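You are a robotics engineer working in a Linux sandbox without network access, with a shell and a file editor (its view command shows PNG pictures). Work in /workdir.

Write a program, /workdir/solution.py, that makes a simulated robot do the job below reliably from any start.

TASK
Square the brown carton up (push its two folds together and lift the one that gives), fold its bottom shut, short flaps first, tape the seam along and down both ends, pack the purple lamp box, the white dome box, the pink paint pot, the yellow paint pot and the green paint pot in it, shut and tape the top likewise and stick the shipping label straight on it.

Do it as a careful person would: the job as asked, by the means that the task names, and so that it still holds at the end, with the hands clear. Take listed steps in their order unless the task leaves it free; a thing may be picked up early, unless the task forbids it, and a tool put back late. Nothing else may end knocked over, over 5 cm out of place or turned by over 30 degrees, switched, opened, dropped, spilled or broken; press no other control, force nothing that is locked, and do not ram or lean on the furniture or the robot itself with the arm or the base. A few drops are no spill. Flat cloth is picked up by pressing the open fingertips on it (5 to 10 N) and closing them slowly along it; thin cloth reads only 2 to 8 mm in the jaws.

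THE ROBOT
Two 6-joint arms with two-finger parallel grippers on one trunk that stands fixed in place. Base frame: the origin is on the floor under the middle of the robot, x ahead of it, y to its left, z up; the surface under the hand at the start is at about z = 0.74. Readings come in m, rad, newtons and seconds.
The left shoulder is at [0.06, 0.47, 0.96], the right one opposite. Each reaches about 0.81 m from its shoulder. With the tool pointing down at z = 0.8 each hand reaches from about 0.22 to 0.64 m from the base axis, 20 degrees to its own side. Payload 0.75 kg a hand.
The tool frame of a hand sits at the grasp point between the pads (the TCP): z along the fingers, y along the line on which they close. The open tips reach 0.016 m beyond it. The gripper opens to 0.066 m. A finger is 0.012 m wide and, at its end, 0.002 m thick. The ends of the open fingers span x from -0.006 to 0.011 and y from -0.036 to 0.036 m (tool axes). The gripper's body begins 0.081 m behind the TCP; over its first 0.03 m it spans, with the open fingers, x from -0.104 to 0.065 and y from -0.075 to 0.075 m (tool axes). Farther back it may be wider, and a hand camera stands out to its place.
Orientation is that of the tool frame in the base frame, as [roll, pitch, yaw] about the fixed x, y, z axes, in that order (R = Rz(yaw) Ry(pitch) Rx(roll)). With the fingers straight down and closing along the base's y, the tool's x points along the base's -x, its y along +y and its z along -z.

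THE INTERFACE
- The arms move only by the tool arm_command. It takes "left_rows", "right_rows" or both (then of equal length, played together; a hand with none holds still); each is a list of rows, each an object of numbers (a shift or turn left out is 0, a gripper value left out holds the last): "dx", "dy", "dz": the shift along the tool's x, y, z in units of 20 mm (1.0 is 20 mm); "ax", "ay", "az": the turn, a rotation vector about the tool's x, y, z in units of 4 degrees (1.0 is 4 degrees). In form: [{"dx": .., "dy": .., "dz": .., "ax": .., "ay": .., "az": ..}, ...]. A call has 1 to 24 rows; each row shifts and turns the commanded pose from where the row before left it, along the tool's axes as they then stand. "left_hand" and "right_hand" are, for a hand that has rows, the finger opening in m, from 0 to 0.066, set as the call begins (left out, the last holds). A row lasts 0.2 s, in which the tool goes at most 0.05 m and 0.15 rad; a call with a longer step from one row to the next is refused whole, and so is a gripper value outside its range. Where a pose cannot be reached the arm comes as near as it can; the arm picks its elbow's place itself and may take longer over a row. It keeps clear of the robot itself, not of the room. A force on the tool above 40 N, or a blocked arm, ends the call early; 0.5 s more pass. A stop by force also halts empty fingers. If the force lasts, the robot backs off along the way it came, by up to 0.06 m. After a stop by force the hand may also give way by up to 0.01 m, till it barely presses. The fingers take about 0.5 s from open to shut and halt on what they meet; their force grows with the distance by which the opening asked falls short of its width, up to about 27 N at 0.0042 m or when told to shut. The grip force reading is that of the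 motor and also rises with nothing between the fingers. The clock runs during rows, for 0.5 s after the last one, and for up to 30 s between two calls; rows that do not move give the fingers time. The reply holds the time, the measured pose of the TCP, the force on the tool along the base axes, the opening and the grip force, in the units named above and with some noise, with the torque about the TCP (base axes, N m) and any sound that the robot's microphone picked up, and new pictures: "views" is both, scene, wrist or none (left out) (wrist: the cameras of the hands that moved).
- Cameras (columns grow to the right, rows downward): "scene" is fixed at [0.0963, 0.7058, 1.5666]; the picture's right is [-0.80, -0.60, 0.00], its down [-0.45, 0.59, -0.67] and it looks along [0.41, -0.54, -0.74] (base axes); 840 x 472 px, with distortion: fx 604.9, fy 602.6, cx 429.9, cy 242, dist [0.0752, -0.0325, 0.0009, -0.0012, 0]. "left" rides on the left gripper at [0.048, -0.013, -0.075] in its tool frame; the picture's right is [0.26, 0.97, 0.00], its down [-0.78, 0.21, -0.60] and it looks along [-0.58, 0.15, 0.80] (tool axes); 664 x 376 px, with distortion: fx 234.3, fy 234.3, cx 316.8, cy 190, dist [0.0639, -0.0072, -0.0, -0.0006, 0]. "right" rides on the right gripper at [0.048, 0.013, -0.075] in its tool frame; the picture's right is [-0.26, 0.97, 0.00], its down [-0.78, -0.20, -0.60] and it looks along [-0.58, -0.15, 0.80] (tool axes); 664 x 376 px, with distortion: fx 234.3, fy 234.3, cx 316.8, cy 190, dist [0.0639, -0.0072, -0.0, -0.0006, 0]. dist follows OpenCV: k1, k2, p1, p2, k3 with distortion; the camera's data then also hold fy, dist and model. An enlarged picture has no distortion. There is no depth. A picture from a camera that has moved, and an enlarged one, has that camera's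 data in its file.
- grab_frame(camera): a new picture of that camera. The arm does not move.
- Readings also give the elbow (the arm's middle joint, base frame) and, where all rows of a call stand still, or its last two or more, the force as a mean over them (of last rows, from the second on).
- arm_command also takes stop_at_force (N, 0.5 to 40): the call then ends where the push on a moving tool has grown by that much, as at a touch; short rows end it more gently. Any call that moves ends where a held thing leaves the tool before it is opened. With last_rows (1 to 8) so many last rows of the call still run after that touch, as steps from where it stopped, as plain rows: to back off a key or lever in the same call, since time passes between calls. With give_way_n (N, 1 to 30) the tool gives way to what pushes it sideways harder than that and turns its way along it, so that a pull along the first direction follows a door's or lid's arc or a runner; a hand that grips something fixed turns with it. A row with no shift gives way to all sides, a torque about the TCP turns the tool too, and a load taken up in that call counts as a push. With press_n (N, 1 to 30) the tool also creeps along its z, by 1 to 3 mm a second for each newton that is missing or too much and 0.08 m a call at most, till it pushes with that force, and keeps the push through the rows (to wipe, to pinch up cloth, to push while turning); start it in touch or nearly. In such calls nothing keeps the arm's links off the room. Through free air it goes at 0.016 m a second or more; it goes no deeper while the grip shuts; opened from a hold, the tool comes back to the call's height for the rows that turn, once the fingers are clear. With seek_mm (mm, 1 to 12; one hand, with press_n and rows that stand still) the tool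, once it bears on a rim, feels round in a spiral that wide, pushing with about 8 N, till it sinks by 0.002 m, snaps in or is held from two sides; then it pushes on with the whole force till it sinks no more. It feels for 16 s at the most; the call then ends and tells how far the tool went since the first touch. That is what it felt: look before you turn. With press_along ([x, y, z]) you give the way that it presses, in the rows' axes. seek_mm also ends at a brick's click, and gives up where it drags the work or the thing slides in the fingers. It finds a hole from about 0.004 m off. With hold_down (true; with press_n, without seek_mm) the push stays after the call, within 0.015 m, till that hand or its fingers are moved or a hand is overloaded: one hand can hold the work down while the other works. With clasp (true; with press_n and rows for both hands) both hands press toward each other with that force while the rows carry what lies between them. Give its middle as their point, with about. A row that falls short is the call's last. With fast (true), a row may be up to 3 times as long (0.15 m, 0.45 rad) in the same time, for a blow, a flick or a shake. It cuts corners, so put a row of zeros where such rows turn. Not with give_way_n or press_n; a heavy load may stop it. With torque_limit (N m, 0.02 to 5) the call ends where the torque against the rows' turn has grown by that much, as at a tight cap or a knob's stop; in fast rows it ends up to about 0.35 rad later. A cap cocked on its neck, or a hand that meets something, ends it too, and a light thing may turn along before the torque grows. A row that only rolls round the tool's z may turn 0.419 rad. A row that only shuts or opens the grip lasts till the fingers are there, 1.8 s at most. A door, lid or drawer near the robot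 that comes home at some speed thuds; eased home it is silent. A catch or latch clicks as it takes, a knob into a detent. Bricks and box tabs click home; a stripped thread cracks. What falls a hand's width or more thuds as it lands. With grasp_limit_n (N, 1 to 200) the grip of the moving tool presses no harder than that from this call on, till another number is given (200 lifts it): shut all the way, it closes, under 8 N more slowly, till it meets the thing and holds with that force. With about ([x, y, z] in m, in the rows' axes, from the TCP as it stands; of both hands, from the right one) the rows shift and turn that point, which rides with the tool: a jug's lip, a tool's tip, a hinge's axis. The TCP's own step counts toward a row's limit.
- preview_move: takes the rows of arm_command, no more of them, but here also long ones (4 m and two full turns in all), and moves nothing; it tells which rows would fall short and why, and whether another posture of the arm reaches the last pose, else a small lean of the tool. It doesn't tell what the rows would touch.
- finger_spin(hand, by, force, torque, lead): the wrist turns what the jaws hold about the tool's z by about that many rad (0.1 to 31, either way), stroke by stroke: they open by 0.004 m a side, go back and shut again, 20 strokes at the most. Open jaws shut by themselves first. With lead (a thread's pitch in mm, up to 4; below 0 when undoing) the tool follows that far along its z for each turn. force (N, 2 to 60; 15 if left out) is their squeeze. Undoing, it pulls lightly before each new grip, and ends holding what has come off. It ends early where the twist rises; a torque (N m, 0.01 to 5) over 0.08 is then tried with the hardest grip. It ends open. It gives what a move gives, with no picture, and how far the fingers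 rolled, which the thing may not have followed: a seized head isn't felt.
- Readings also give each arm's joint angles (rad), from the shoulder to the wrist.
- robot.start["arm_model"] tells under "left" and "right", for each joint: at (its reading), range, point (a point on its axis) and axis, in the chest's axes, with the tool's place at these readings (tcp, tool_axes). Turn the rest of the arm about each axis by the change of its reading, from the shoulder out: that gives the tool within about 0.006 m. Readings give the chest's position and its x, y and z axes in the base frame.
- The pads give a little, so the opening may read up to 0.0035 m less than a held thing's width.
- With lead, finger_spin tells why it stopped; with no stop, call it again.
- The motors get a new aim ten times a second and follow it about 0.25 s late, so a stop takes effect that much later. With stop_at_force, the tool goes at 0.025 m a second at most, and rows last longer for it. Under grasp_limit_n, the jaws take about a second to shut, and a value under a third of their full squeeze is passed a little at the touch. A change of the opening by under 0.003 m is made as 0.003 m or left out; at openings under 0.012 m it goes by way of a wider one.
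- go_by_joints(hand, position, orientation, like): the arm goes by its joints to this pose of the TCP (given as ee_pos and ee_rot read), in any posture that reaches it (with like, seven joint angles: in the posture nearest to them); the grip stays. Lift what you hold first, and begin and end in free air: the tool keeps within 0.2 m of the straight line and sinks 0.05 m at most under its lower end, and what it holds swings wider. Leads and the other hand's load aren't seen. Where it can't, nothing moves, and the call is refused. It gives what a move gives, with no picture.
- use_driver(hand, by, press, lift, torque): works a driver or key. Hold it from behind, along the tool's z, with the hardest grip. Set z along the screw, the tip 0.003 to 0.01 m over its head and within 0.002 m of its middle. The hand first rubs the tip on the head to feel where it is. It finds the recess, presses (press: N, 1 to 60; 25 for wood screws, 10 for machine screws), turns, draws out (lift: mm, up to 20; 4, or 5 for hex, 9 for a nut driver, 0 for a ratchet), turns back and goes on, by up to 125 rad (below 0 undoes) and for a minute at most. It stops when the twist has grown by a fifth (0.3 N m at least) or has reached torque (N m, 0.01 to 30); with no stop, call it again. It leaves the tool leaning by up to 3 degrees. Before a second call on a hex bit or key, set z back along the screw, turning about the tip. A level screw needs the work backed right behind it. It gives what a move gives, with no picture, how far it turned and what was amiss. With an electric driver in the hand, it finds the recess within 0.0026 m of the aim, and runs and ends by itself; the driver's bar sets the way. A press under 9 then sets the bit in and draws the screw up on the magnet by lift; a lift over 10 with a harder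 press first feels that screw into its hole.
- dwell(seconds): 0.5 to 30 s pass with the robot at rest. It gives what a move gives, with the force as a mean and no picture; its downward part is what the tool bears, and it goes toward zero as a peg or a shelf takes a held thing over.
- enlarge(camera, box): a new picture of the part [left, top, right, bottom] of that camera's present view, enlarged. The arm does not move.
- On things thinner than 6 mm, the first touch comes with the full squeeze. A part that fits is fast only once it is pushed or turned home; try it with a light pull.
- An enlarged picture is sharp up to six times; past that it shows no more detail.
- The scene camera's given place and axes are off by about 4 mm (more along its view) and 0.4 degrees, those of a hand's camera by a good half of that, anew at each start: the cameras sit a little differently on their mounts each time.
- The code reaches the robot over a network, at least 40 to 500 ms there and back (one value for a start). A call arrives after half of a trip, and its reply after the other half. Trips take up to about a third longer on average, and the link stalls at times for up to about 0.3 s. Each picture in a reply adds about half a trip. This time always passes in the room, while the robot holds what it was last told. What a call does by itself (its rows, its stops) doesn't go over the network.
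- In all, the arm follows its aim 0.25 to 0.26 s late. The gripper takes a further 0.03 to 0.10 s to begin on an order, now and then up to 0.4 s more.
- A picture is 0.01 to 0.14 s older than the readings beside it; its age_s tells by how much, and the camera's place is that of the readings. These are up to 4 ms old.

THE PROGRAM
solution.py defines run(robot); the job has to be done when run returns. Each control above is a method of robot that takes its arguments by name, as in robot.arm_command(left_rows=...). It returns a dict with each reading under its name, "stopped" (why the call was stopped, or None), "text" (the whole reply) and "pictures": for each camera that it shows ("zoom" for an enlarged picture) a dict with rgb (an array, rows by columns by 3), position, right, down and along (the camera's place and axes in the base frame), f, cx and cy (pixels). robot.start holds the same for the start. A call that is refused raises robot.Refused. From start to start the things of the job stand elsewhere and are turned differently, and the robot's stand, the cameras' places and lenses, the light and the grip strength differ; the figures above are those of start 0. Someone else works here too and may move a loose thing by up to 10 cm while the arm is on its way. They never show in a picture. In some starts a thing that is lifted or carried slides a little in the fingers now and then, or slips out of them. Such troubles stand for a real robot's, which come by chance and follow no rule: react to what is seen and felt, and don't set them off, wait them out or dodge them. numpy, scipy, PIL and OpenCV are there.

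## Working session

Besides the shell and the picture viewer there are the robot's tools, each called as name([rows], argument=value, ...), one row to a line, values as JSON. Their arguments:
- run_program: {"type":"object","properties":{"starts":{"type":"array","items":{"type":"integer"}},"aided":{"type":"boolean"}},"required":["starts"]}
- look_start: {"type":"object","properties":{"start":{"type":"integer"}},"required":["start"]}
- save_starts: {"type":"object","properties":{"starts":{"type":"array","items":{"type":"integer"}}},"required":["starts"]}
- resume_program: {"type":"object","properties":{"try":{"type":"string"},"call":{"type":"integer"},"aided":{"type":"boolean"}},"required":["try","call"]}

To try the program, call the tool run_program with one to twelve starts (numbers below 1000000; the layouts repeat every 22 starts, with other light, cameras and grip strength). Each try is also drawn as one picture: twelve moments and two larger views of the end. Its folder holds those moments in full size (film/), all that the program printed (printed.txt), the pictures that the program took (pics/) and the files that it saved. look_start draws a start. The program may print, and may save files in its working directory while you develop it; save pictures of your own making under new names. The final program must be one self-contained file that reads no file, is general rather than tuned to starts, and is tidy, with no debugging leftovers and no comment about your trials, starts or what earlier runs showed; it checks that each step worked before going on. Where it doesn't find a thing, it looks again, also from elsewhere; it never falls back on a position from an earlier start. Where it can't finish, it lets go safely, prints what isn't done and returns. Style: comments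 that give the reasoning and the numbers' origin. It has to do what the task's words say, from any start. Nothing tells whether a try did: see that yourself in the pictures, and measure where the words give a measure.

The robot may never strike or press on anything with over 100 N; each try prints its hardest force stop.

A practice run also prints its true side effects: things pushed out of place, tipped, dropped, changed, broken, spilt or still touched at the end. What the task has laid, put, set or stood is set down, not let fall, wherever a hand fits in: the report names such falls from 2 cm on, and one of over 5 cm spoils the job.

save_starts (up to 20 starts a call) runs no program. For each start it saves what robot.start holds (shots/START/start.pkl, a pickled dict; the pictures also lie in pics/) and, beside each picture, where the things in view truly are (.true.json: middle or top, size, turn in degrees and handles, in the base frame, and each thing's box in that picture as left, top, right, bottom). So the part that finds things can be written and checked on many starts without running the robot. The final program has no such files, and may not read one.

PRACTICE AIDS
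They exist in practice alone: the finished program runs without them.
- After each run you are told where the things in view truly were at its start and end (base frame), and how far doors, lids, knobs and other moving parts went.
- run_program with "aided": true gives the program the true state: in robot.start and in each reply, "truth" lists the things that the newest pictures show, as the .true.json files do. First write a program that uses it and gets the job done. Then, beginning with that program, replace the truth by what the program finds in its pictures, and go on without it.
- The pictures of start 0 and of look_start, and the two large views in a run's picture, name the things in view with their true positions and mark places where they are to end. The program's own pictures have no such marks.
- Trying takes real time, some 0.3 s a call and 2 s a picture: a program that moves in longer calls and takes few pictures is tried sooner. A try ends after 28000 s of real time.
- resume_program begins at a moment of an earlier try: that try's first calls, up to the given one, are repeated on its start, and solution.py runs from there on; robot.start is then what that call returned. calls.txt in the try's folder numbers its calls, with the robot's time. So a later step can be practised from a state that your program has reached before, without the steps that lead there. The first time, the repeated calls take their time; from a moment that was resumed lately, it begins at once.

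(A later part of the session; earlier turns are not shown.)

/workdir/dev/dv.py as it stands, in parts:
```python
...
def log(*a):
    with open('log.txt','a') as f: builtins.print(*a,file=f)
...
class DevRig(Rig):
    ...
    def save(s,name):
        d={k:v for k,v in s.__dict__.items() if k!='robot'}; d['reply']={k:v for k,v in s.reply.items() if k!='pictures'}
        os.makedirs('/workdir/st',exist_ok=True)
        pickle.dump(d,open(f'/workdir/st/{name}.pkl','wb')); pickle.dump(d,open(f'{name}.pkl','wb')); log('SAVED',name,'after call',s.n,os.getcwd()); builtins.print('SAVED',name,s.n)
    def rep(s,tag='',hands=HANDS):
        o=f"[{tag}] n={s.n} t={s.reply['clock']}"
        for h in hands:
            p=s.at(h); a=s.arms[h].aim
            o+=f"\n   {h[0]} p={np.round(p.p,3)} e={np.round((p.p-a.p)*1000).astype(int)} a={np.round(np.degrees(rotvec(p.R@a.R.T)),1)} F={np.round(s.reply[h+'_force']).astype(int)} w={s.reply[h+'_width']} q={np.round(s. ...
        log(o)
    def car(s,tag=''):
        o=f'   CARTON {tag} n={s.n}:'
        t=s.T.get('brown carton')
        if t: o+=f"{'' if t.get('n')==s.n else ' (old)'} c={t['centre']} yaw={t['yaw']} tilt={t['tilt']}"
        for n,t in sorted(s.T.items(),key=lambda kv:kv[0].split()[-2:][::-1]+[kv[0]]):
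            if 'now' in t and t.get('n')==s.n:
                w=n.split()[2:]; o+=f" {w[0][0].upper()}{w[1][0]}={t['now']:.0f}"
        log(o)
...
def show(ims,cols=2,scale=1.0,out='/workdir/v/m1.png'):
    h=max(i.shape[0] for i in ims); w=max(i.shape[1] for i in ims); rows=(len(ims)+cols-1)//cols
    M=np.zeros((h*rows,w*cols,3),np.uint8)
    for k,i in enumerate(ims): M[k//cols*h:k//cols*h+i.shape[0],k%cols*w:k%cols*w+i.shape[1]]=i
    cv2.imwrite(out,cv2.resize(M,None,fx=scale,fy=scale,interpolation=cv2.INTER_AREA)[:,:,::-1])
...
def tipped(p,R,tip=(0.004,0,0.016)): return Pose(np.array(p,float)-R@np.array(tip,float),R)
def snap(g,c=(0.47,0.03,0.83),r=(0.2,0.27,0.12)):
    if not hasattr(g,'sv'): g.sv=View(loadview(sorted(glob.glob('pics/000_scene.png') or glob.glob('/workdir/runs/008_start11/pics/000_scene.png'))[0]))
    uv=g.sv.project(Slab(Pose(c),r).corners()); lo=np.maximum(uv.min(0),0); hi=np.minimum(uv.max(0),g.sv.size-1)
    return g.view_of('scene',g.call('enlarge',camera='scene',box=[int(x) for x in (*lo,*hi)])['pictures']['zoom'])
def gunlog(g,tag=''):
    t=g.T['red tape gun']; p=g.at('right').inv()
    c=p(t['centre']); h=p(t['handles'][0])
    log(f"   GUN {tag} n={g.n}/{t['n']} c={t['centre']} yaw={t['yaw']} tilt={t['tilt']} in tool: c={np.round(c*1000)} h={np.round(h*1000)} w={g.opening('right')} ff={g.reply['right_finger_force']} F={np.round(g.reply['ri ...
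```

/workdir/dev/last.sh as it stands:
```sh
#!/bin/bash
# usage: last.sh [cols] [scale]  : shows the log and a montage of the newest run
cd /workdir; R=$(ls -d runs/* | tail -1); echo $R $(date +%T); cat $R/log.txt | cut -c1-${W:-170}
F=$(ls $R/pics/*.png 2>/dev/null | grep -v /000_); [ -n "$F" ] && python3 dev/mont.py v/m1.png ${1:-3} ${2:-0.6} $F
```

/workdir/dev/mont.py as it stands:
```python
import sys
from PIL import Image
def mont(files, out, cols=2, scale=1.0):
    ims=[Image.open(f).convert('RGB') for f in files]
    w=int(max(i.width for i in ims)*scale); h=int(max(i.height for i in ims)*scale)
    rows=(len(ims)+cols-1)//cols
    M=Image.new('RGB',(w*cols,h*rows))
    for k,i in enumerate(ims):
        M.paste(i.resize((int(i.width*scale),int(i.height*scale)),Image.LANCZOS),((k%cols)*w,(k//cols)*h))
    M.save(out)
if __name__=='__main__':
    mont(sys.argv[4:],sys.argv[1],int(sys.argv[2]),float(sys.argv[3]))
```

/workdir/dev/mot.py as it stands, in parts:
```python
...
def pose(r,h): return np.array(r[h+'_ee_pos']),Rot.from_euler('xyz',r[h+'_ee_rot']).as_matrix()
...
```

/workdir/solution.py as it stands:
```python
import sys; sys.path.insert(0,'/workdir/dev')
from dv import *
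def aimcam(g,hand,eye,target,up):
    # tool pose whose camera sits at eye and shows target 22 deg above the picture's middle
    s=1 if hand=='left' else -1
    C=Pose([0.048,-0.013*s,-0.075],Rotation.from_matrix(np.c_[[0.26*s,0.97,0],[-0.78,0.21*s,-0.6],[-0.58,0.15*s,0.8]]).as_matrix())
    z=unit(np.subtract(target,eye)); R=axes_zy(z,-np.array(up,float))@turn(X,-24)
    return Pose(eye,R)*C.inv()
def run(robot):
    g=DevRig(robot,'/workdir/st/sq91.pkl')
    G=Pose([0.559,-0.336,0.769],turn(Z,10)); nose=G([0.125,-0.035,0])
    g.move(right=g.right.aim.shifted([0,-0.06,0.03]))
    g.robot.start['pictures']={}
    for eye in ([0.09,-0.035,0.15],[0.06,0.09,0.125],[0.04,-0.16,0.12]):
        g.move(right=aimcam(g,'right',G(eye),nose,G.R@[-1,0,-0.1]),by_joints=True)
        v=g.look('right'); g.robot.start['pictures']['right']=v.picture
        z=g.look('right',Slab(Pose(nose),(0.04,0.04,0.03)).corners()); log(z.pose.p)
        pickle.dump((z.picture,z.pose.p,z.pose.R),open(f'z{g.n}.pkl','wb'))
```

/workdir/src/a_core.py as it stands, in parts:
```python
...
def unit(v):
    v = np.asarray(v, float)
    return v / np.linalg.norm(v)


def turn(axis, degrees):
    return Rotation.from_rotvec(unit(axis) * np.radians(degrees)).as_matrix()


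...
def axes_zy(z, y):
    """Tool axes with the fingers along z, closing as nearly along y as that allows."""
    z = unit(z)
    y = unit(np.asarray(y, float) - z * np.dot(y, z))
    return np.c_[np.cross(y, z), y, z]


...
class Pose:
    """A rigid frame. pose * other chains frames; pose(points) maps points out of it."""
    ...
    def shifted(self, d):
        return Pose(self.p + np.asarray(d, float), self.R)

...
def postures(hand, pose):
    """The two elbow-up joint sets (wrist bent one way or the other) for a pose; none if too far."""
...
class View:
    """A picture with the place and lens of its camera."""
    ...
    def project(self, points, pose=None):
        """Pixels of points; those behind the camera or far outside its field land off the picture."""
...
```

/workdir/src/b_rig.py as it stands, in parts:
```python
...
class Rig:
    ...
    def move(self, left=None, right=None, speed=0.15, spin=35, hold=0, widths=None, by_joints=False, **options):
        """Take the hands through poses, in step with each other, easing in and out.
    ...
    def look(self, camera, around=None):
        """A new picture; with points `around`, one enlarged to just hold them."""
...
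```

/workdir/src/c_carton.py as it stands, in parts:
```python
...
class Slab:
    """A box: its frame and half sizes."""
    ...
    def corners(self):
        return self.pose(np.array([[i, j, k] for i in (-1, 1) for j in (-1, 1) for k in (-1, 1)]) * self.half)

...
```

View /workdir/start0/pics/000_scene.png

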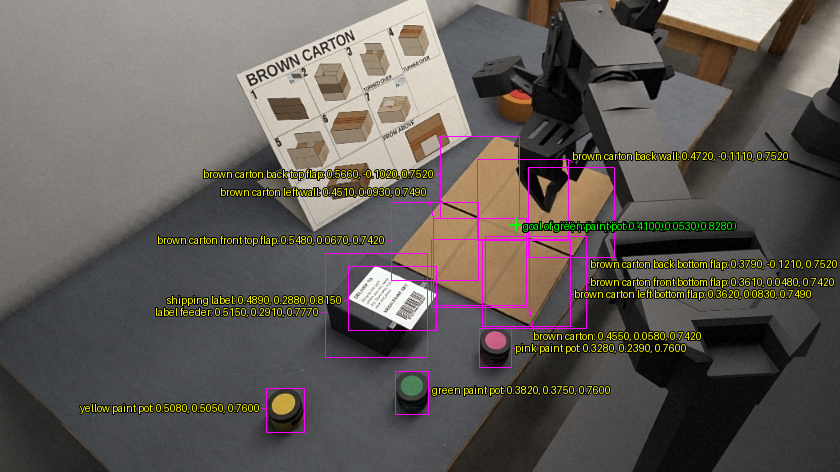

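```bash
cd /workdir; ls v runs/022_start11 runs/022_start11/pics runs/023_start11/pics; cat runs/023_start11/log.txt | cut -c1-200 | head -50; cat shots/11/pics/000_scene.true.json | head -c 3500; ls runs/023_start11; cat runs/023_start11/printed.txt | head -30
```

```text
runs/022_start11:
calls.txt
film
film.png
gun2.pkl
gun3.pkl
log.txt
pics
printed.txt
solution.py

runs/022_start11/pics:
084_zoom.json
084_zoom.png
092_zoom.json
092_zoom.png
093_right.json
093_right.png

runs/023_start11/pics:
094_right.json
094_right.png
098_zoom.json
098_zoom.png
099_right.json
099_right.png

v:
m1.png
m2.png
[off] n=66 t=176.2
   r p=[ 0.448 -0.322  0.836] e=[-3 -3 -5] a=[-0.3  0.9 -0. ] F=[-5  0 -3] w=0.0217 q=[ 0.24  0.33  1.95  0.39  0.73 -1.26]
   GUN  n=66/66 c=[0.442, -0.287, 0.83] yaw=70.0 tilt=2 in tool: c=[-28.  17.  15.] h=[ 60.  -1. -17.] w=0.0217 ff=33.5 F=[-5.2 -0.5 -3.4] T=[-0.26, -0.15, -0.01] []
   CARTON  n=66: (old) c=[0.491, 0.0, 0.742] yaw=-86.0 tilt=0 Bb=0 Fb=0 Lb=-0 Rb=1 Bt=0 Lt=-0 Bw=92 Lw=88 Rw=88
[off] n=67 t=179.8
   r p=[ 0.468 -0.421  0.836] e=[-3 -2 -5] a=[0.1 0.8 0.1] F=[-6  0 -3] w=0.0217 q=[-0.02  0.36  1.92  0.41  0.82 -1.52]
   GUN  n=67/67 c=[0.463, -0.385, 0.83] yaw=70.0 tilt=2 in tool: c=[-29.  16.  16.] h=[ 59.  -0. -16.] w=0.0217 ff=32.8 F=[-5.5  0.  -3.2] T=[-0.27, -0.13, -0.07] []
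   CARTON  n=67: (old) c=[0.491, 0.0, 0.742] yaw=-86.0 tilt=0 Bb=0 Fb=0 Lb=-0 Rb=1 Bt=0 Lt=-0 Bw=92 Lw=88 Rw=88
{"time_s": 0.0, "things": [{"name": "brown carton", "centre": [0.48, 0.085, 0.742], "size": [0.24, 0.101, 0.004], "yaw": -90.0, "tilt": 0, "foot_top_z": [0.74, 0.743]}, {"name": "purple lamp box", "centre": [0.445, -0.481, 0.756], "size": [0.105, 0.036, 0.032], "yaw": 147.0, "tilt": 0, "foot_top_z": [0.74, 0.772], "box": [473, 395, 534, 435]}, {"name": "brown carton inside", "top": [0.435, 0.085, 0.828], "size": [0.228, 0.158], "yaw": -90.0}, {"name": "white dome box", "centre": [0.313, -0.424, 0.76], "size": [0.052, 0.052, 0.04], "yaw": 169.0, "tilt": 0, "foot_top_z": [0.74, 0.78], "box": [409, 389, 442, 429]}, {"name": "pink paint pot", "centre": [0.404, 0.252, 0.76], "size": [0.048, 0.048, 0.04], "yaw": 4.0, "tilt": 0, "foot_top_z": [0.74, 0.78], "box": [369, 164, 387, 185]}, {"name": "yellow paint pot", "centre": [0.43, 0.347, 0.76], "size": [0.048, 0.048, 0.04], "yaw": -136.0, "tilt": 0, "foot_top_z": [0.74, 0.78], "box": [370, 144, 386, 163]}, {"name": "green paint pot", "centre": [0.457, 0.494, 0.76], "size": [0.048, 0.048, 0.04], "yaw": -67.0, "tilt": 0, "foot_top_z": [0.74, 0.78], "box": [366, 115, 382, 134]}, {"name": "shipping label", "centre": [0.555, 0.34, 0.815], "size": [0.076, 0.114, 0.0], "yaw": -90.0, "tilt": 0, "foot_top_z": [0.814, 0.816], "box": [396, 120, 440, 142]}, {"name": "brown carton back bottom flap", "centre": [0.386, -0.085, 0.752], "handles": [[0.351, -0.124, 0.752]], "moves": "turns", "axis": [0.0, -1.0, 0.0], "pivot": [0.429, -0.085, 0.752], "now": 0.0, "shut_open": [90.0, 0.0], "box": [378, 227, 442, 310]}, {"name": "brown carton left bottom flap", "centre": [0.39, 0.12, 0.749], "handles": [[0.355, 0.093, 0.75]], "moves": "turns",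 "axis": [0.0, -1.0, 0.03], "pivot": [0.433, 0.12, 0.749], "now": 0.0, "shut_open": [90.0, 0.0], "box": [363, 187, 411, 235]}, {"name": "label feeder", "centre": [0.581, 0.34, 0.777], "size": [0.12, 0.118, 0.075], "yaw": -90.0, "tilt": 0, "foot_top_z": [0.74, 0.815], "box": [402, 116, 452, 164]}, {"name": "brown carton right bottom flap", "centre": [0.39, -0.12, 0.745], "handles": [[0.355, -0.093, 0.744]], "moves": "turns", "axis": [0.0, 1.0, -0.03], "pivot": [0.433, -0.12, 0.745], "now": -0.0, "shut_open": [90.0, 0.0], "box": [407, 299, 442, 311]}, {"name": "brown carton left wall", "centre": [0.48, 0.12, 0.749], "moves": "turns", "axis": [-1.0, 0.0, 0.0], "pivot": [0.48, 0.035, 0.75], "now": 2.0, "shut_open": [90.0, 0.0], "box": [393, 180, 445, 226]}, {"name": "brown carton front bottom flap", "centre": [0.386, 0.085, 0.742], "handles": [[0.351, 0.124, 0.742]], "moves": "turns", "axis": [0.0, 1.0, 0.0], "pivot": [0.429, 0.085, 0.742], "now": 0.0, "shut_open": [90.0, 0.0], "box": [362, 195, 409, 257]}, {"name": "brown carton back wall", "centre": [0.48, -0.085, 0.752], "moves": "turns", "axis": [-1.0, 0.0, 0.0], "pivot": [0.48, -0.205, 0.75], "now": 178.0, "shut_open": [90.0, 0.0], "box": [410, 217, 484, 300]}, {"name": "brown carton right wall", "centre": [0.48, -0.12, 0.745], "moves": "turns", "axis": [-1.0, 0.0, 0.0], "pivot": [0.48, -0.035, 0.743], "now": 2.0, "shut_open": [90.0, 0.0], "box": [444, 289, 483, 301]}]}calls.txt
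film
film.png
log.txt
pics
printed.txt
solution.py
```

```bash
cd /workdir; cat > /tmp/t.py <<'E'
import sys; sys.path.insert(0,'/workdir/dev')
from dv import *
def aimcam(hand,eye,target,up):
    s=1 if hand=='left' else -1
    C=Pose([0.048,-0.013*s,-0.075],Rotation.from_matrix(np.c_[[0.26*s,0.97,0],[-0.78,0.21*s,-0.6],[-0.58,0.15*s,0.8]]).as_matrix())
    z=unit(np.subtract(target,eye)); R=axes_zy(z,-np.array(up,float))@turn(X,-24)
    return Pose(eye,R)*C.inv()
G=Pose([0.559,-0.336,0.769],turn(Z,10)); nose=G([0.125,-0.035,0])
for eye in ([0.09,-0.035,0.17],[0.06,-0.035,0.17],[0.03,-0.035,0.16],[0.03,0.09,0.14],[0.02,-0.16,0.14],[0.07,-0.12,0.15]):
  for up in ([1,0,0.1],[-1,0,-0.1],[0,1,0],[0,-1,0]):
    P=aimcam('right',G(eye),nose,G.R@up); ps=postures('right',P)
    print(eye,up,P.p,P.R[:,2],[np.round(q,2) for q in ps[:1]])
E
python3 /tmp/t.py; cat runs/022_start11/solution.py; cat runs/023_start11/solution.py
```

```text
[0.09, -0.035, 0.17] [1, 0, 0.1] [ 0.6395 -0.357   0.8502] [ 0.4056  0.0739 -0.911 ] [array([ 0.19,  0.68,  1.32, -0.01,  0.72,  2.91])]
[0.09, -0.035, 0.17] [-1, 0, -0.1] [ 0.7013 -0.3468  0.8631] [-0.0182 -0.0056 -0.9998] []
[0.09, -0.035, 0.17] [0, 1, 0] [ 0.6756 -0.3835  0.8565] [ 0.1532  0.2505 -0.9559] [array([0.06, 1.02, 0.61, 0.25, 1.34, 1.14])]
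[0.09, -0.035, 0.17] [0, -1, 0] [ 0.6652 -0.3203  0.8567] [ 0.2342 -0.1822 -0.955 ] [array([ 0.32,  1.04,  0.57, -0.26,  1.36, -1.63])]
[0.06, -0.035, 0.17] [1, 0, 0.1] [ 0.6242 -0.3597  0.849 ] [ 0.5451  0.0985 -0.8325] [array([ 0.2 ,  0.58,  1.57, -0.02,  0.41,  2.92])]
[0.06, -0.035, 0.17] [-1, 0, -0.1] [ 0.6832 -0.35    0.8719] [ 0.141   0.0225 -0.9898] []
[0.06, -0.035, 0.17] [0, 1, 0] [ 0.659  -0.3864  0.8603] [ 0.3027  0.2769 -0.912 ] [array([0.05, 0.78, 1.1 , 0.32, 0.96, 1.  ])]
[0.06, -0.035, 0.17] [0, -1, 0] [ 0.6485 -0.3233  0.8606] [ 0.3835 -0.1559 -0.9103] [array([ 0.33,  0.79,  1.08, -0.34,  0.98, -1.48])]
[0.03, -0.035, 0.16] [1, 0, 0.1] [ 0.6097 -0.3622  0.8403] [ 0.6764  0.1217 -0.7264] [array([ 0.2 ,  0.53,  1.79, -0.21,  0.07,  3.11])]
[0.03, -0.035, 0.16] [-1, 0, -0.1] [ 0.6641 -0.3534  0.873 ] [ 0.3045  0.0513 -0.9511] [array([ 0.19,  0.82,  0.95, -0.01,  1.06, -0.24])]
[0.03, -0.035, 0.16] [0, 1, 0] [ 0.6422 -0.3894  0.8565] [ 0.4502  0.3029 -0.84  ] [array([0.04, 0.64, 1.41, 0.49, 0.64, 0.78])]
[0.03, -0.035, 0.16] [0, -1, 0] [ 0.6317 -0.3262  0.8569] [ 0.5307 -0.1299 -0.8376] [array([ 0.35,  0.65,  1.4 , -0.52,  0.66, -1.25])]
[0.03, 0.09, 0.14] [1, 0, 0.1] [ 0.5923 -0.2972  0.8405] [ 0.7178 -0.4051 -0.5663] [array([ 0.58,  0.7 ,  1.59, -1.33,  0.85, -2.24])]
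[0.03, 0.09, 0.14] [-1, 0, -0.1] [ 0.6457 -0.2723  0.8655] [ 0.3512 -0.5836 -0.7322] []
[0.03, 0.09, 0.14] [0, 1, 0] [ 0.6127 -0.312   0.8686] [ 0.5741 -0.3076 -0.7588] [array([ 0.46,  0.64,  1.43, -0.83,  0.8 ,  2.25])]
[0.03, 0.09, 0.14] [0, -1, 0] [ 0.6253 -0.2575  0.8375] [ 0.4949 -0.6811 -0.5396] [array([ 0.64,  1.12,  0.75, -1.02,  1.42, -0.83])]
[0.02, -0.16, 0.14] [1, 0, 0.1] [ 0.6094 -0.4309  0.8413] [ 0.5691  0.6176 -0.5428] [array([-0.19,  0.66,  1.69,  1.47,  0.8 ,  1.6 ])]
[0.02, -0.16, 0.14] [-1, 0, -0.1] [ 0.6674 -0.4388  0.8672] [ 0.1721  0.6645 -0.7272] [array([-0.18,  1.02,  0.73,  0.77,  1.39, -0.72])]
[0.02, -0.16, 0.14] [0, 1, 0] [ 0.6537 -0.4586  0.8391] [ 0.262   0.8038 -0.5341] [array([-0.27,  1.02,  0.96,  1.06,  1.32,  0.19])]
[0.02, -0.16, 0.14] [0, -1, 0] [ 0.6232 -0.4111  0.8693] [ 0.4791  0.4783 -0.7359] [array([-0.08,  0.59,  1.55,  0.93,  0.7 , -2.86])]
[0.07, -0.12, 0.15] [1, 0, 0.1] [ 0.6364 -0.4003  0.8402] [ 0.4222  0.5181 -0.7438] [array([-0.07,  0.71,  1.43,  0.91,  0.76,  2.12])]
[0.07, -0.12, 0.15] [-1, 0, -0.1] [ 0.6977 -0.397   0.8584] [ 0.0026  0.4872 -0.8733] []
[0.07, -0.12, 0.15] [0, 1, 0] [ 0.6767 -0.4257  0.835 ] [ 0.1414  0.6875 -0.7123] [array([-0.16,  1.17,  0.56,  0.79,  1.43,  0.73])]
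[0.07, -0.12, 0.15] [0, -1, 0] [ 0.6574 -0.3717  0.8635] [ 0.2834  0.3179 -0.9048] [array([ 0.06,  0.79,  1.07,  0.37,  0.99, -2.15])]
import sys; sys.path.insert(0,'/workdir/dev')
from dv import *
def run(robot):
    g=DevRig(robot,'/workdir/st/sq91.pkl')
    G=Pose([0.559,-0.336,0.769],turn(Z,10))
    H=tipped([-0.029,-0.017,-0.010],turn(Y,-18)@axes_zy(-Z,Y),(0.0045,0,0.016)); grip=G*H; log(H.R[:,2])
    g.move(right=g.right.aim.shifted([0,-0.06,0.03]))
    g.move(right=grip*Pose([0,0,-0.1]),by_joints=True,widths={'right':0.05})
    g.move(right=grip,speed=0.08); g.rep('down',['right']); gunlog(g)
    g.grip('right',0.0); gunlog(g,'shut')
    g.move(right=grip.shifted([0,0,0.07]),speed=0.05,hold=2); g.rep('up',['right']); gunlog(g)
    L=lambda z: tipped([0.483,0.10,z],axes_zx(turn(X,-30)@-Z,Y),(0.0045,0,0.016))
    def gun(x,y,theta,z=0.835):
        R=turn(Z,90-theta); return Pose(vec(x,y,z)-R@vec(0.1415,-0.05,0),R)*H
    g.move(L(0.96),gun(0.44,-0.22,40),speed=0.08,spin=20,widths={'left':0.066}); gunlog(g,'moved')
    g.move(L(0.908),gun(0.40,-0.15,20),speed=0.05,spin=20); g.rep(); gunlog(g,'near'); g.car(); snap(g); g.save('gun2')
    for y in (-0.139,-0.134,-0.129):
        g.move(right=gun(0.40,y,20),speed=0.03,hold=2); g.rep('press',['right']); gunlog(g); g.car()
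    for x in (0.43,0.47,0.52):
        g.move(right=gun(x,y,20),speed=0.03,hold=2); g.rep('roll',['right']); gunlog(g); g.car()
    snap(g); g.look('right'); g.save('gun3')
import sys; sys.path.insert(0,'/workdir/dev')
from dv import *
def run(robot):
    g=DevRig(robot,'/workdir/st/gun3.pkl')
    H=tipped([-0.029,-0.017,-0.010],turn(Y,-18)@axes_zy(-Z,Y),(0.0045,0,0.016))
    def gun(x,y,theta,z=0.835):
        R=turn(Z,90-theta); return Pose(vec(x,y,z)-R@vec(0.1415,-0.05,0),R)*H
    g.move(right=gun(0.54,-0.17,20),speed=0.03,hold=2); g.rep('off',['right']); gunlog(g); g.car()
    g.move(right=gun(0.56,-0.27,20),speed=0.05,hold=2); g.rep('off',['right']); gunlog(g); g.car()
    snap(g,(0.5,-0.18,0.83),(0.12,0.12,0.08)); g.look('right')
```

```bash
cd /workdir; cat > solution.py <<'E'
import sys; sys.path.insert(0,'/workdir/dev')
from dv import *
def aimcam(hand,eye,target,up):
    s=1 if hand=='left' else -1
    C=Pose([0.048,-0.013*s,-0.075],Rotation.from_matrix(np.c_[[0.26*s,0.97,0],[-0.78,0.21*s,-0.6],[-0.58,0.15*s,0.8]]).as_matrix())
    z=unit(np.subtract(target,eye)); R=axes_zy(z,-np.array(up,float))@turn(X,-24)
    return Pose(eye,R)*C.inv()
def run(robot):
    g=DevRig(robot,'/workdir/st/sq91.pkl')
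    G=Pose([0.559,-0.336,0.769],turn(Z,10)); nose=G([0.125,-0.035,0])
    g.move(right=g.right.aim.shifted([0,-0.06,0.03]))
    g.robot.start['pictures']={}
    for eye,up in (([0.03,-0.035,0.16],[-1,0,-0.1]),([0.10,-0.035,0.16],[0,-1,0]),([0.07,-0.14,0.14],[0,-1,0])):
        g.move(right=aimcam('right',G(eye),nose,G.R@up),by_joints=True)
        v=g.look('right'); g.robot.start['pictures']['right']=v.picture
        z=g.look('right',Slab(Pose(nose),(0.05,0.05,0.03)).corners()); log(z.pose.p)
        pickle.dump((z.picture,z.pose.p,z.pose.R),open(f'z{g.n}.pkl','wb'))
E
python3 - <<'E'
import sys; sys.path.insert(0,'/workdir'); 
from solution import *
G=Pose([0.559,-0.336,0.769],turn(Z,10)); nose=G([0.125,-0.035,0])
for eye,up in (([0.03,-0.035,0.16],[-1,0,-0.1]),([0.10,-0.035,0.16],[0,-1,0]),([0.07,-0.14,0.14],[0,-1,0])):
    print(postures('right',aimcam('right',G(eye),nose,G.R@up)))
E
```

```text
[array([ 0.1934,  0.8167,  0.9519, -0.0094,  1.0592, -0.2382]), array([ 0.1934,  0.8167,  0.9519,  3.1322, -1.0592,  2.9034])]
[]
[array([-0.0025,  0.8076,  1.0693,  0.5285,  1.0289, -2.3056]), array([-0.0025,  0.8076,  1.0693, -2.6131, -1.0289,  0.836 ])]
```

resume_program(try="019_start11", call=49, aided=true)

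```text
start 11: the program crashed; ended at 146 s after 4 calls; force stops 0; side effects: none; picture: runs/025_start11/film.png
truly, at the start (base frame, m): brown carton middle [0.48, 0.085, 0.742], turned -90.0 degrees; purple lamp box middle [0.445, -0.481, 0.756], turned 147.0 degrees; brown carton inside top [0.435, 0.085, 0.828], turned -90.0 degrees; white dome box middle [0.313, -0.424, 0.76], turned 169.0 degrees; pink paint pot middle [0.404, 0.252, 0.76], turned 4.0 degrees; yellow paint pot middle [0.43, 0.347, 0.76], turned -136.0 degrees; green paint pot middle [0.457, 0.494, 0.76], turned -67.0 degrees; shipping label middle [0.555, 0.34, 0.815], turned -90.0 degrees; brown carton back bottom flap middle [0.386, -0.085, 0.752], turned to 0.0 degrees (shut 90.0, open 0.0); brown carton left bottom flap middle [0.39, 0.12, 0.749], turned to 0.0 degrees (shut 90.0, open 0.0); label feeder middle [0.581, 0.34, 0.777], turned -90.0 degrees; brown carton right bottom flap middle [0.39, -0.12, 0.745], turned to -0.0 degrees (shut 90.0, open 0.0); brown carton left wall middle [0.48, 0.12, 0.749], turned to 2.0 degrees (shut 90.0, open 0.0); brown carton front bottom flap middle [0.386, 0.085, 0.742], turned to 0.0 degrees (shut 90.0, open 0.0); brown carton back wall middle [0.48, -0.085, 0.752], turned to 178.0 degrees (shut 90.0, open 0.0); brown carton right wall middle [0.48, -0.12, 0.745], turned to 2.0 degrees (shut 90.0, open 0.0)
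truly, at the end (base frame, m): brown carton middle [0.483, -0.004, 0.742], turned -90.0 degrees; purple lamp box middle [0.445, -0.481, 0.756], turned 147.0 degrees; white dome box middle [0.313, -0.424, 0.76], turned 169.0 degrees; pink paint pot middle [0.404, 0.252, 0.76], turned 4.0 degrees; yellow paint pot middle [0.43, 0.347, 0.76], turned -136.0 degrees; green paint pot middle [0.457, 0.494, 0.76], turned -67.0 degrees; shipping label middle [0.555, 0.34, 0.815], turned -90.0 degrees; red tape gun middle [0.559, -0.336, 0.769], turned 10.0 degrees; label feeder middle [0.581, 0.34, 0.777], turned -90.0 degrees; brown carton right top flap middle [0.573, -0.124, 0.829], turned to -0.0 degrees (shut 90.0, open 0.0); brown carton left wall middle [0.482, 0.119, 0.829], turned to 90.7 degrees (shut 90.0, open 0.0); brown carton left bottom flap middle [0.392, 0.119, 0.829], turned to -0.0 degrees (shut 90.0, open 0.0); brown carton left top flap middle [0.572, 0.12, 0.829], turned to -0.0 degrees (shut 90.0, open 0.0); brown carton right wall middle [0.484, -0.125, 0.829], turned to 90.7 degrees (shut 90.0, open 0.0); brown carton back wall middle [0.483, -0.002, 0.915], turned to 89.3 degrees (shut 90.0, open 0.0); brown carton back bottom flap middle [0.389, -0.002, 0.915], turned to 0.0 degrees (shut 90.0, open 0.0)
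truly, parts that move: brown carton back bottom flap turns from 90 (shut) to 0 (open) degrees: 0 at the start, 0 to 0 on the way, 0 at the end; brown carton left bottom flap turns from 90 (shut) to 0 (open) degrees: 0 at the start, 0 to 0 on the way, -0 at the end; brown carton right bottom flap turns from 90 (shut) to 0 (open) degrees: -0 at the start, -0 to -0 on the way, -0 at the end; brown carton left wall turns from 90 (shut) to 0 (open) degrees: 2 at the start, 2 to 90.7 on the way, 90.7 at the end; brown carton front bottom flap turns from 90 (shut) to 0 (open) degrees: 0 at the start, 0 to 0 on the way, 0 at the end; brown carton back wall turns from 90 (shut) to 0 (open) degrees: 178 at the start, 89.3 to 178 on the way, 89.3 at the end; brown carton right wall turns from 90 (shut) to 0 (open) degrees: 2 at the start, 2 to 90.7 on the way, 90.7 at the end; brown carton right top flap turns from 90 (shut) to 0 (open) degrees: -0 at the start, -0 to -0 on the way, -0 at the end
Traceback (most recent call last):
  File "solution.py", line 14, in run
    g.move(right=aimcam('right',G(eye),nose,G.R@up),by_joints=True)
    ~~~~~~^^^^^^^^^^^^^^^^^^^^^^^^^^^^^^^^^^^^^^^^^^^^^^^^^^^^^^^^^
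  File "/workdir/src/b_rig.py", line 137, in move
    fine = {hand: self.trace(hand, way + way[-1:] * (legs - len(way)), by_joints) for hand, way in ways.items()}
                  ~~~~~~~~~~^^^^^^^^^^^^^^^^^^^^^^^^^^^^^^^^^^^^^^^^^^^^^^^^^^^^^
  File "/workdir/src/b_rig.py", line 162, in trace
    end = arm.solve(goal, begin) if isinstance(goal, Pose) else goal
          ~~~~~~~~~^^^^^^^^^^^^^
  File "/workdir/src/b_rig.py", line 38, in solve
    raise Trouble(f"the {self.hand} hand cannot reach {np.round(pose.p, 3)}")
dv.Trouble: the right hand cannot reach [ 0.671 -0.319  0.846]
```

```bash
cd /workdir; W=130 dev/last.sh 2 0.9
```

```text
runs/025_start11 06:50:23
[ 0.5949 -0.3666  0.927 ]
```

View /workdir/v/m1.png

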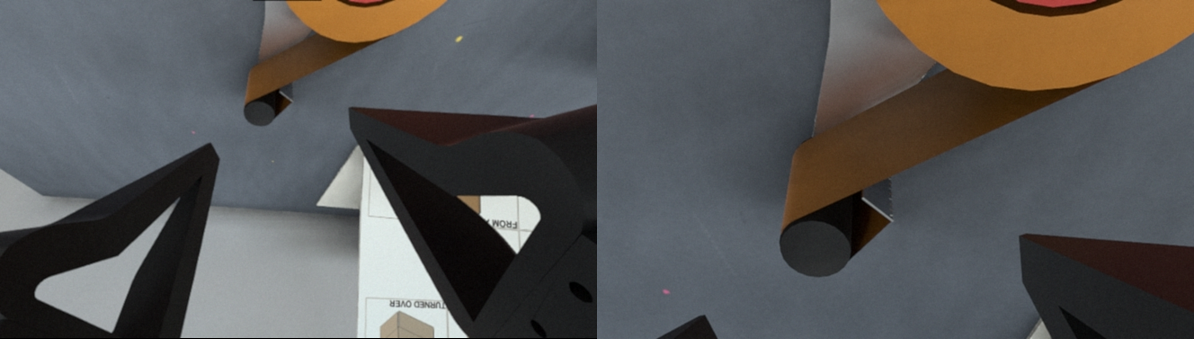

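```bash
cd /workdir; cat > /tmp/t.py <<'E'
import sys; sys.path.insert(0,'/workdir/dev')
from dv import *
pic,p,R=pickle.load(open(glob.glob('runs/025_start11/z*.pkl')[0],'rb'))
v=View(pic,Pose(p,R))
G=Pose([0.559,-0.336,0.769],turn(Z,10))
xs=np.arange(0.06,0.18,0.0002); ys=np.arange(0.03,-0.09,-0.0002)
ims=[]
for z in (0.025,):
    g=np.stack(np.meshgrid(xs,ys,[z]),-1).reshape(-1,3)
    uv=v.project(G(g)).reshape(len(ys),len(xs),2).astype(np.float32)
    im=cv2.remap(v.rgb,uv[...,0],uv[...,1],cv2.INTER_CUBIC)
    im=np.clip(im*1.6,0,255).astype(np.uint8)
    for x in range(60,180,20): cv2.putText(im,str(x),((x-60)*5,15),0,0.4,(0,255,0)); cv2.line(im,((x-60)*5,0),((x-60)*5,8),(0,255,0))
    for y in range(20,-90,-20): cv2.putText(im,str(y),(8,(30-y)*5),0,0.4,(0,255,0)); cv2.line(im,(0,(30-y)*5),(8,(30-y)*5),(0,255,0))
    ims.append(im)
ims.append(np.clip(v.rgb*1.6,0,255).astype(np.uint8))
show(ims,2)
E
python3 /tmp/t.py
```

```text
(no output)
```

View /workdir/v/m1.png

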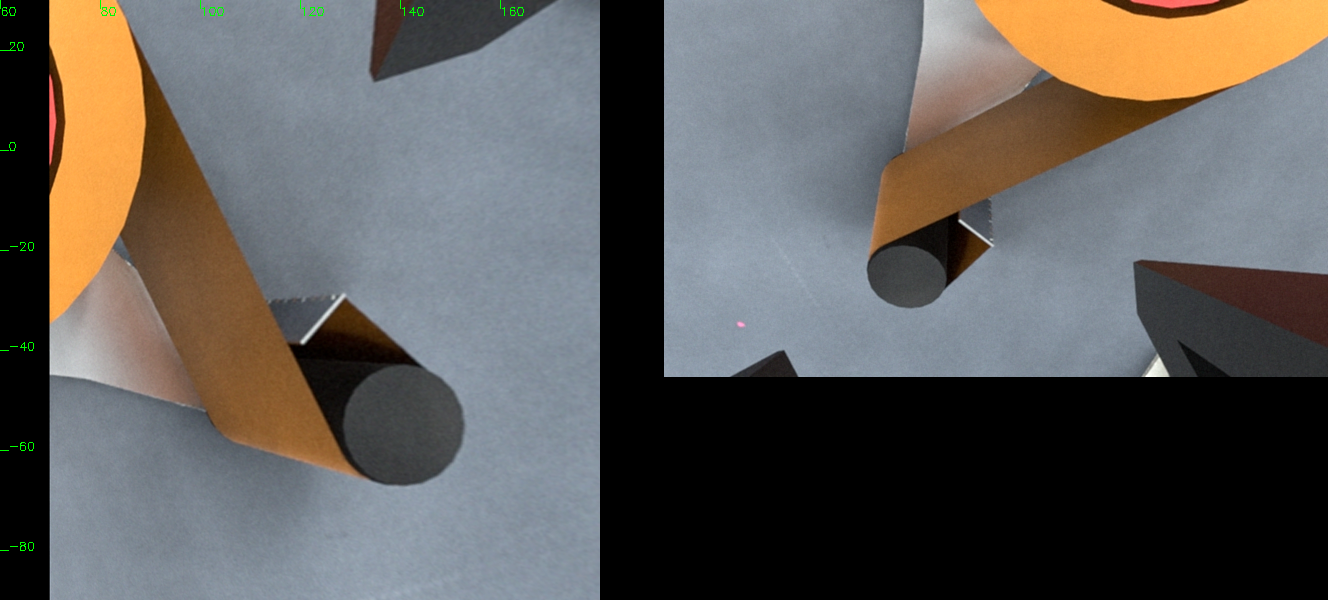

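```bash
cd /workdir; cat > solution.py <<'E'
import sys; sys.path.insert(0,'/workdir/dev')
from dv import *
H=tipped([-0.029,-0.017,-0.010],turn(Y,-18)@axes_zy(-Z,Y),(0.0045,0,0.016))
def gun(x,y,theta,z=0.825):
    R=turn(Z,90-theta); return Pose(vec(x,y,z)-R@vec(0.141,-0.053,0),R)*H
def run(robot):
    g=DevRig(robot,'/workdir/st/gun2.pkl')
    th=-40
    g.move(right=[gun(0.42,-0.19,10),gun(0.44,-0.16,th)],speed=0.05,spin=20); g.rep(); gunlog(g,'near'); g.car(); snap(g,(0.5,-0.15,0.83),(0.14,0.12,0.08))
    for y in (-0.139,-0.131,-0.123):
        g.move(right=gun(0.44,y,th),speed=0.03,hold=2); g.rep('press',['right']); gunlog(g); g.car()
    for x in (0.47,0.50,0.53):
        g.move(right=gun(x,y,th),speed=0.03,hold=2); g.rep('roll',['right']); gunlog(g); g.car()
    snap(g,(0.5,-0.15,0.83),(0.14,0.12,0.08)); g.look('right'); g.save('gun4')
    g.move(right=gun(x,-0.18,th),speed=0.03,hold=2); g.rep('off',['right']); gunlog(g); g.car()
    snap(g,(0.5,-0.15,0.83),(0.14,0.12,0.08)); g.look('right')
E
python3 - <<'E'
import sys; sys.path.insert(0,'/workdir'); 
from solution import *
for P in (gun(0.42,-0.19,10),gun(0.44,-0.16,-40),gun(0.53,-0.123,-40),gun(0.53,-0.18,-40)):
    print(P.p,P.R[:,2],postures('right',P)[:1])
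E
```

```text
[ 0.3549 -0.3518  0.8316] [ 0.0537  0.3043 -0.9511] [array([ 0.1992,  0.1231,  2.3151,  0.498 ,  0.6463, -1.5892])]
[ 0.5221 -0.3139  0.8316] [-0.1986  0.2367 -0.9511] [array([ 0.2136,  0.7135,  1.2916,  0.2879,  1.2978, -2.156 ])]
[ 0.6121 -0.2769  0.8316] [-0.1986  0.2367 -0.9511] []
[ 0.6121 -0.3339  0.8316] [-0.1986  0.2367 -0.9511] [array([ 0.149 ,  1.1552,  0.4325,  0.2697,  1.7165, -2.1024])]
```

```bash
cd /workdir; sed -i 's/gun(0.44,-0.16,th)/gun(0.38,-0.16,th)/; s/gun(0.44,y,th)/gun(0.38,y,th)/; s/for x in (0.47,0.50,0.53)/for x in (0.41,0.44,0.48)/' solution.py
python3 - <<'E'
import sys; sys.path.insert(0,'/workdir'); 
from solution import *
for P in (gun(0.42,-0.19,10),gun(0.38,-0.16,-40),gun(0.48,-0.123,-40),gun(0.48,-0.18,-40)):
    print(P.p,P.R[:,2],postures('right',P)[:1])
E
```

```text
[ 0.3549 -0.3518  0.8316] [ 0.0537  0.3043 -0.9511] [array([ 0.1992,  0.1231,  2.3151,  0.498 ,  0.6463, -1.5892])]
[ 0.4621 -0.3139  0.8316] [-0.1986  0.2367 -0.9511] [array([ 0.2415,  0.5379,  1.6173,  0.3092,  1.1472, -2.1781])]
[ 0.5621 -0.2769  0.8316] [-0.1986  0.2367 -0.9511] [array([ 0.2629,  0.8976,  0.9393,  0.2863,  1.4461, -2.0621])]
[ 0.5621 -0.3339  0.8316] [-0.1986  0.2367 -0.9511] [array([ 0.1625,  0.8447,  1.0415,  0.2719,  1.4252, -2.1691])]
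```

resume_program(try="022_start11", call=57, aided=true)

```text
start 11: the program ran to its end; ended at 183 s after 13 calls; force stops 0; side effects: parcel back is still touched; parcel gun is still touched; picture: runs/026_start11/film.png
truly, at the start (base frame, m): brown carton middle [0.48, 0.085, 0.742], turned -90.0 degrees; purple lamp box middle [0.445, -0.481, 0.756], turned 147.0 degrees; brown carton inside top [0.435, 0.085, 0.828], turned -90.0 degrees; white dome box middle [0.313, -0.424, 0.76], turned 169.0 degrees; pink paint pot middle [0.404, 0.252, 0.76], turned 4.0 degrees; yellow paint pot middle [0.43, 0.347, 0.76], turned -136.0 degrees; green paint pot middle [0.457, 0.494, 0.76], turned -67.0 degrees; shipping label middle [0.555, 0.34, 0.815], turned -90.0 degrees; brown carton back bottom flap middle [0.386, -0.085, 0.752], turned to 0.0 degrees (shut 90.0, open 0.0); brown carton left bottom flap middle [0.39, 0.12, 0.749], turned to 0.0 degrees (shut 90.0, open 0.0); label feeder middle [0.581, 0.34, 0.777], turned -90.0 degrees; brown carton right bottom flap middle [0.39, -0.12, 0.745], turned to -0.0 degrees (shut 90.0, open 0.0); brown carton left wall middle [0.48, 0.12, 0.749], turned to 2.0 degrees (shut 90.0, open 0.0); brown carton front bottom flap middle [0.386, 0.085, 0.742], turned to 0.0 degrees (shut 90.0, open 0.0); brown carton back wall middle [0.48, -0.085, 0.752], turned to 178.0 degrees (shut 90.0, open 0.0); brown carton right wall middle [0.48, -0.12, 0.745], turned to 2.0 degrees (shut 90.0, open 0.0)
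truly, at the end (base frame, m): brown carton middle [0.483, -0.003, 0.742], turned -89.0 degrees; purple lamp box middle [0.445, -0.481, 0.756], turned 147.0 degrees; white dome box middle [0.313, -0.424, 0.76], turned 169.0 degrees; pink paint pot middle [0.404, 0.252, 0.76], turned 4.0 degrees; yellow paint pot middle [0.43, 0.347, 0.76], turned -136.0 degrees; green paint pot middle [0.457, 0.494, 0.76], turned -67.0 degrees; shipping label middle [0.555, 0.34, 0.815], turned -90.0 degrees; red tape gun middle [0.528, -0.323, 0.815], turned 131.0 degrees; brown carton left wall middle [0.482, 0.116, 0.829], turned to 88.5 degrees (shut 90.0, open 0.0); brown carton back wall middle [0.483, -0.007, 0.915], turned to 91.5 degrees (shut 90.0, open 0.0); brown carton left bottom flap middle [0.392, 0.116, 0.829], turned to -0.0 degrees (shut 90.0, open 0.0); brown carton left top flap middle [0.572, 0.117, 0.829], turned to -0.0 degrees (shut 90.0, open 0.0); brown carton back bottom flap middle [0.389, -0.008, 0.915], turned to 0.0 degrees (shut 90.0, open 0.0); brown carton back top flap middle [0.577, -0.007, 0.915], turned to 0.0 degrees (shut 90.0, open 0.0); brown carton right top flap middle [0.574, -0.126, 0.829], turned to -0.0 degrees (shut 90.0, open 0.0); brown carton right wall middle [0.484, -0.127, 0.829], turned to 88.5 degrees (shut 90.0, open 0.0)
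truly, parts that move: brown carton back bottom flap turns from 90 (shut) to 0 (open) degrees: 0 at the start, 0 to 0 on the way, 0 at the end; brown carton left bottom flap turns from 90 (shut) to 0 (open) degrees: 0 at the start, 0 to 0 on the way, -0 at the end; brown carton right bottom flap turns from 90 (shut) to 0 (open) degrees: -0 at the start, -0 to -0 on the way, -0 at the end; brown carton left wall turns from 90 (shut) to 0 (open) degrees: 2 at the start, 2 to 90.7 on the way, 88.5 at the end; brown carton front bottom flap turns from 90 (shut) to 0 (open) degrees: 0 at the start, 0 to 0 on the way, 0 at the end; brown carton back wall turns from 90 (shut) to 0 (open) degrees: 178 at the start, 89.3 to 178 on the way, 91.5 at the end; brown carton right wall turns from 90 (shut) to 0 (open) degrees: 2 at the start, 2 to 90.7 on the way, 88.5 at the end; brown carton right top flap turns from 90 (shut) to 0 (open) degrees: -0 at the start, -0 to -0 on the way, -0 at the end
SAVED gun4 67
```

```bash
cd /workdir; W=170 dev/last.sh 3 0.7
```

```text
runs/026_start11 06:52:59
[] n=58 t=163.2
   l p=[0.482 0.097 0.935] e=[-1 -7 11] a=[-1.4 -0.2  0.5] F=[ 5 -2 15] w=0.0658 q=[ 0.57  0.56  1.28  0.53  1.05 -1.2 ]
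   r p=[ 0.461 -0.317  0.827] e=[-1 -3 -5] a=[-0.3  0.4 -0.1] F=[-5 -2 -4] w=0.0217 q=[ 0.24  0.55  1.62  0.31  1.14 -2.18]
   GUN near n=58/58 c=[0.429, -0.304, 0.822] yaw=130.0 tilt=0 in tool: c=[-27.  16.  14.] h=[ 60.  -2. -16.] w=0.0217 ff=32.9 F=[-5.3 -1.5 -3.8] T=[-0.06, -0.33, -0.07] [
   CARTON  n=58: c=[0.483, -0.004, 0.742] yaw=-90.0 tilt=0 Bb=0 Lb=-0 Bt=0 Lt=-0 Bw=92 Lw=88 Rw=88
[press] n=60 t=165.8
   r p=[ 0.46  -0.295  0.827] e=[-2 -3 -4] a=[-0.4  0.5  0.3] F=[-5 -2 -4] w=0.0217 q=[ 0.28  0.56  1.59  0.31  1.15 -2.14]
   GUN  n=60/60 c=[0.428, -0.283, 0.823] yaw=130.0 tilt=0 in tool: c=[-27.  16.  14.] h=[ 61.  -1. -16.] w=0.0217 ff=32.6 F=[-4.9 -2.3 -3.5] T=[-0.12, -0.31, 0.06] []
   CARTON  n=60: c=[0.483, -0.004, 0.742] yaw=-90.0 tilt=0 Bb=0 Lb=-0 Bt=0 Lt=-0 Bw=92 Lw=88 Rw=88
[press] n=61 t=167.6
   r p=[ 0.46  -0.289  0.827] e=[-2 -4 -4] a=[-0.4  0.4  0.7] F=[-6 -4 -3] w=0.0217 q=[ 0.3   0.57  1.58  0.31  1.15 -2.13]
   GUN  n=61/61 c=[0.428, -0.276, 0.823] yaw=131.0 tilt=1 in tool: c=[-28.  16.  14.] h=[ 61.  -2. -17.] w=0.0217 ff=33.1 F=[-5.5 -4.  -2.6] T=[-0.03, -0.32, 0.18] []
   CARTON  n=61: c=[0.483, -0.004, 0.742] yaw=-90.0 tilt=0 Bb=0 Lb=-0 Bt=0 Lt=-0 Bw=92 Lw=88 Rw=88
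[press] n=62 t=169.4
   r p=[ 0.461 -0.282  0.826] e=[-1 -5 -5] a=[-0.5  0.2  1.3] F=[-7 -7 -3] w=0.0217 q=[ 0.31  0.57  1.57  0.31  1.15 -2.13]
   GUN  n=62/62 c=[0.428, -0.27, 0.821] yaw=132.0 tilt=1 in tool: c=[-27.  17.  14.] h=[ 60.  -1. -17.] w=0.0217 ff=33.1 F=[-7.1 -6.9 -2.9] T=[0.02, -0.37, 0.3] []
   CARTON  n=62: c=[0.483, -0.004, 0.742] yaw=-90.0 tilt=0 Bb=0 Lb=-0 Bt=0 Lt=-0 Bw=92 Lw=88 Rw=88
[roll] n=63 t=172.0
   r p=[ 0.49  -0.285  0.825] e=[-2 -8 -6] a=[-0.7  0.3  1.7] F=[-8 -6 -4] w=0.0217 q=[ 0.29  0.66  1.42  0.29  1.22 -2.13]
   GUN  n=63/63 c=[0.457, -0.273, 0.82] yaw=133.0 tilt=3 in tool: c=[-28.  16.  15.] h=[ 60.  -4. -18.] w=0.0217 ff=33.5 F=[-8.3 -5.7 -3.7] T=[-0.01, -0.31, 0.47] []
   CARTON  n=63: c=[0.483, -0.004, 0.742] yaw=-90.0 tilt=0 Bb=0 Lb=-0 Bt=0 Lt=-0 Bw=92 Lw=88 Rw=88
[roll] n=64 t=174.6
   r p=[ 0.522 -0.288  0.824] e=[  0 -11  -7] a=[-0.8  0.2  2.2] F=[-10  -7  -4] w=0.022 q=[ 0.27  0.76  1.23  0.28  1.31 -2.13]
   GUN  n=64/64 c=[0.489, -0.276, 0.817] yaw=135.0 tilt=5 in tool: c=[-27.  17.  17.] h=[ 58.  -5. -19.] w=0.022 ff=32.9 F=[-9.9 -7.4 -3.5] T=[-0.03, -0.33, 0.64] []
   CARTON  n=64: c=[0.483, -0.004, 0.742] yaw=-90.0 tilt=0 Bb=0 Lb=-0 Bt=0 Lt=-0 Bw=92 Lw=88 Rw=88
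[roll] n=65 t=177.4
   r p=[ 0.561 -0.288  0.826] e=[ -1 -12  -6] a=[-1.   0.1  2.1] F=[-12  -8  -4] w=0.022 q=[ 0.25  0.9   0.95  0.26  1.45 -2.11]
   GUN  n=65/65 c=[0.528, -0.277, 0.818] yaw=135.0 tilt=5 in tool: c=[-27.  17.  17.] h=[ 58.  -6. -19.] w=0.022 ff=33.3 F=[-11.9  -7.7  -3.8] T=[-0.07, -0.34, 0.62] []
   CARTON  n=65: c=[0.483, -0.003, 0.742] yaw=-90.0 tilt=0 Bb=0 Lb=-0 Bt=0 Lt=-0 Rt=-0 Bw=92 Lw=88
SAVED gun4 after call 67 /workdir/runs/026_start11
[off] n=68 t=181.7
   r p=[ 0.56  -0.336  0.824] e=[-2 -3 -8] a=[-0.4  0.4  0.3] F=[ 9  3 -6] w=0.0217 q=[ 0.16  0.85  1.05  0.27  1.42 -2.18]
   GUN  n=68/68 c=[0.528, -0.322, 0.815] yaw=131.0 tilt=8 in tool: c=[-28.  15.  18.] h=[ 57.  -3. -23.] w=0.0217 ff=32.9 F=[ 8.7  2.6 -6.1] T=[-0.12, -0.2, 0.0] []
   CARTON  n=68: c=[0.483, -0.003, 0.742] yaw=-89.0 tilt=0 Bb=0 Lb=-0 Bt=0 Lt=-0 Rt=-0 Bw=92 Lw=88 Rw=88
```

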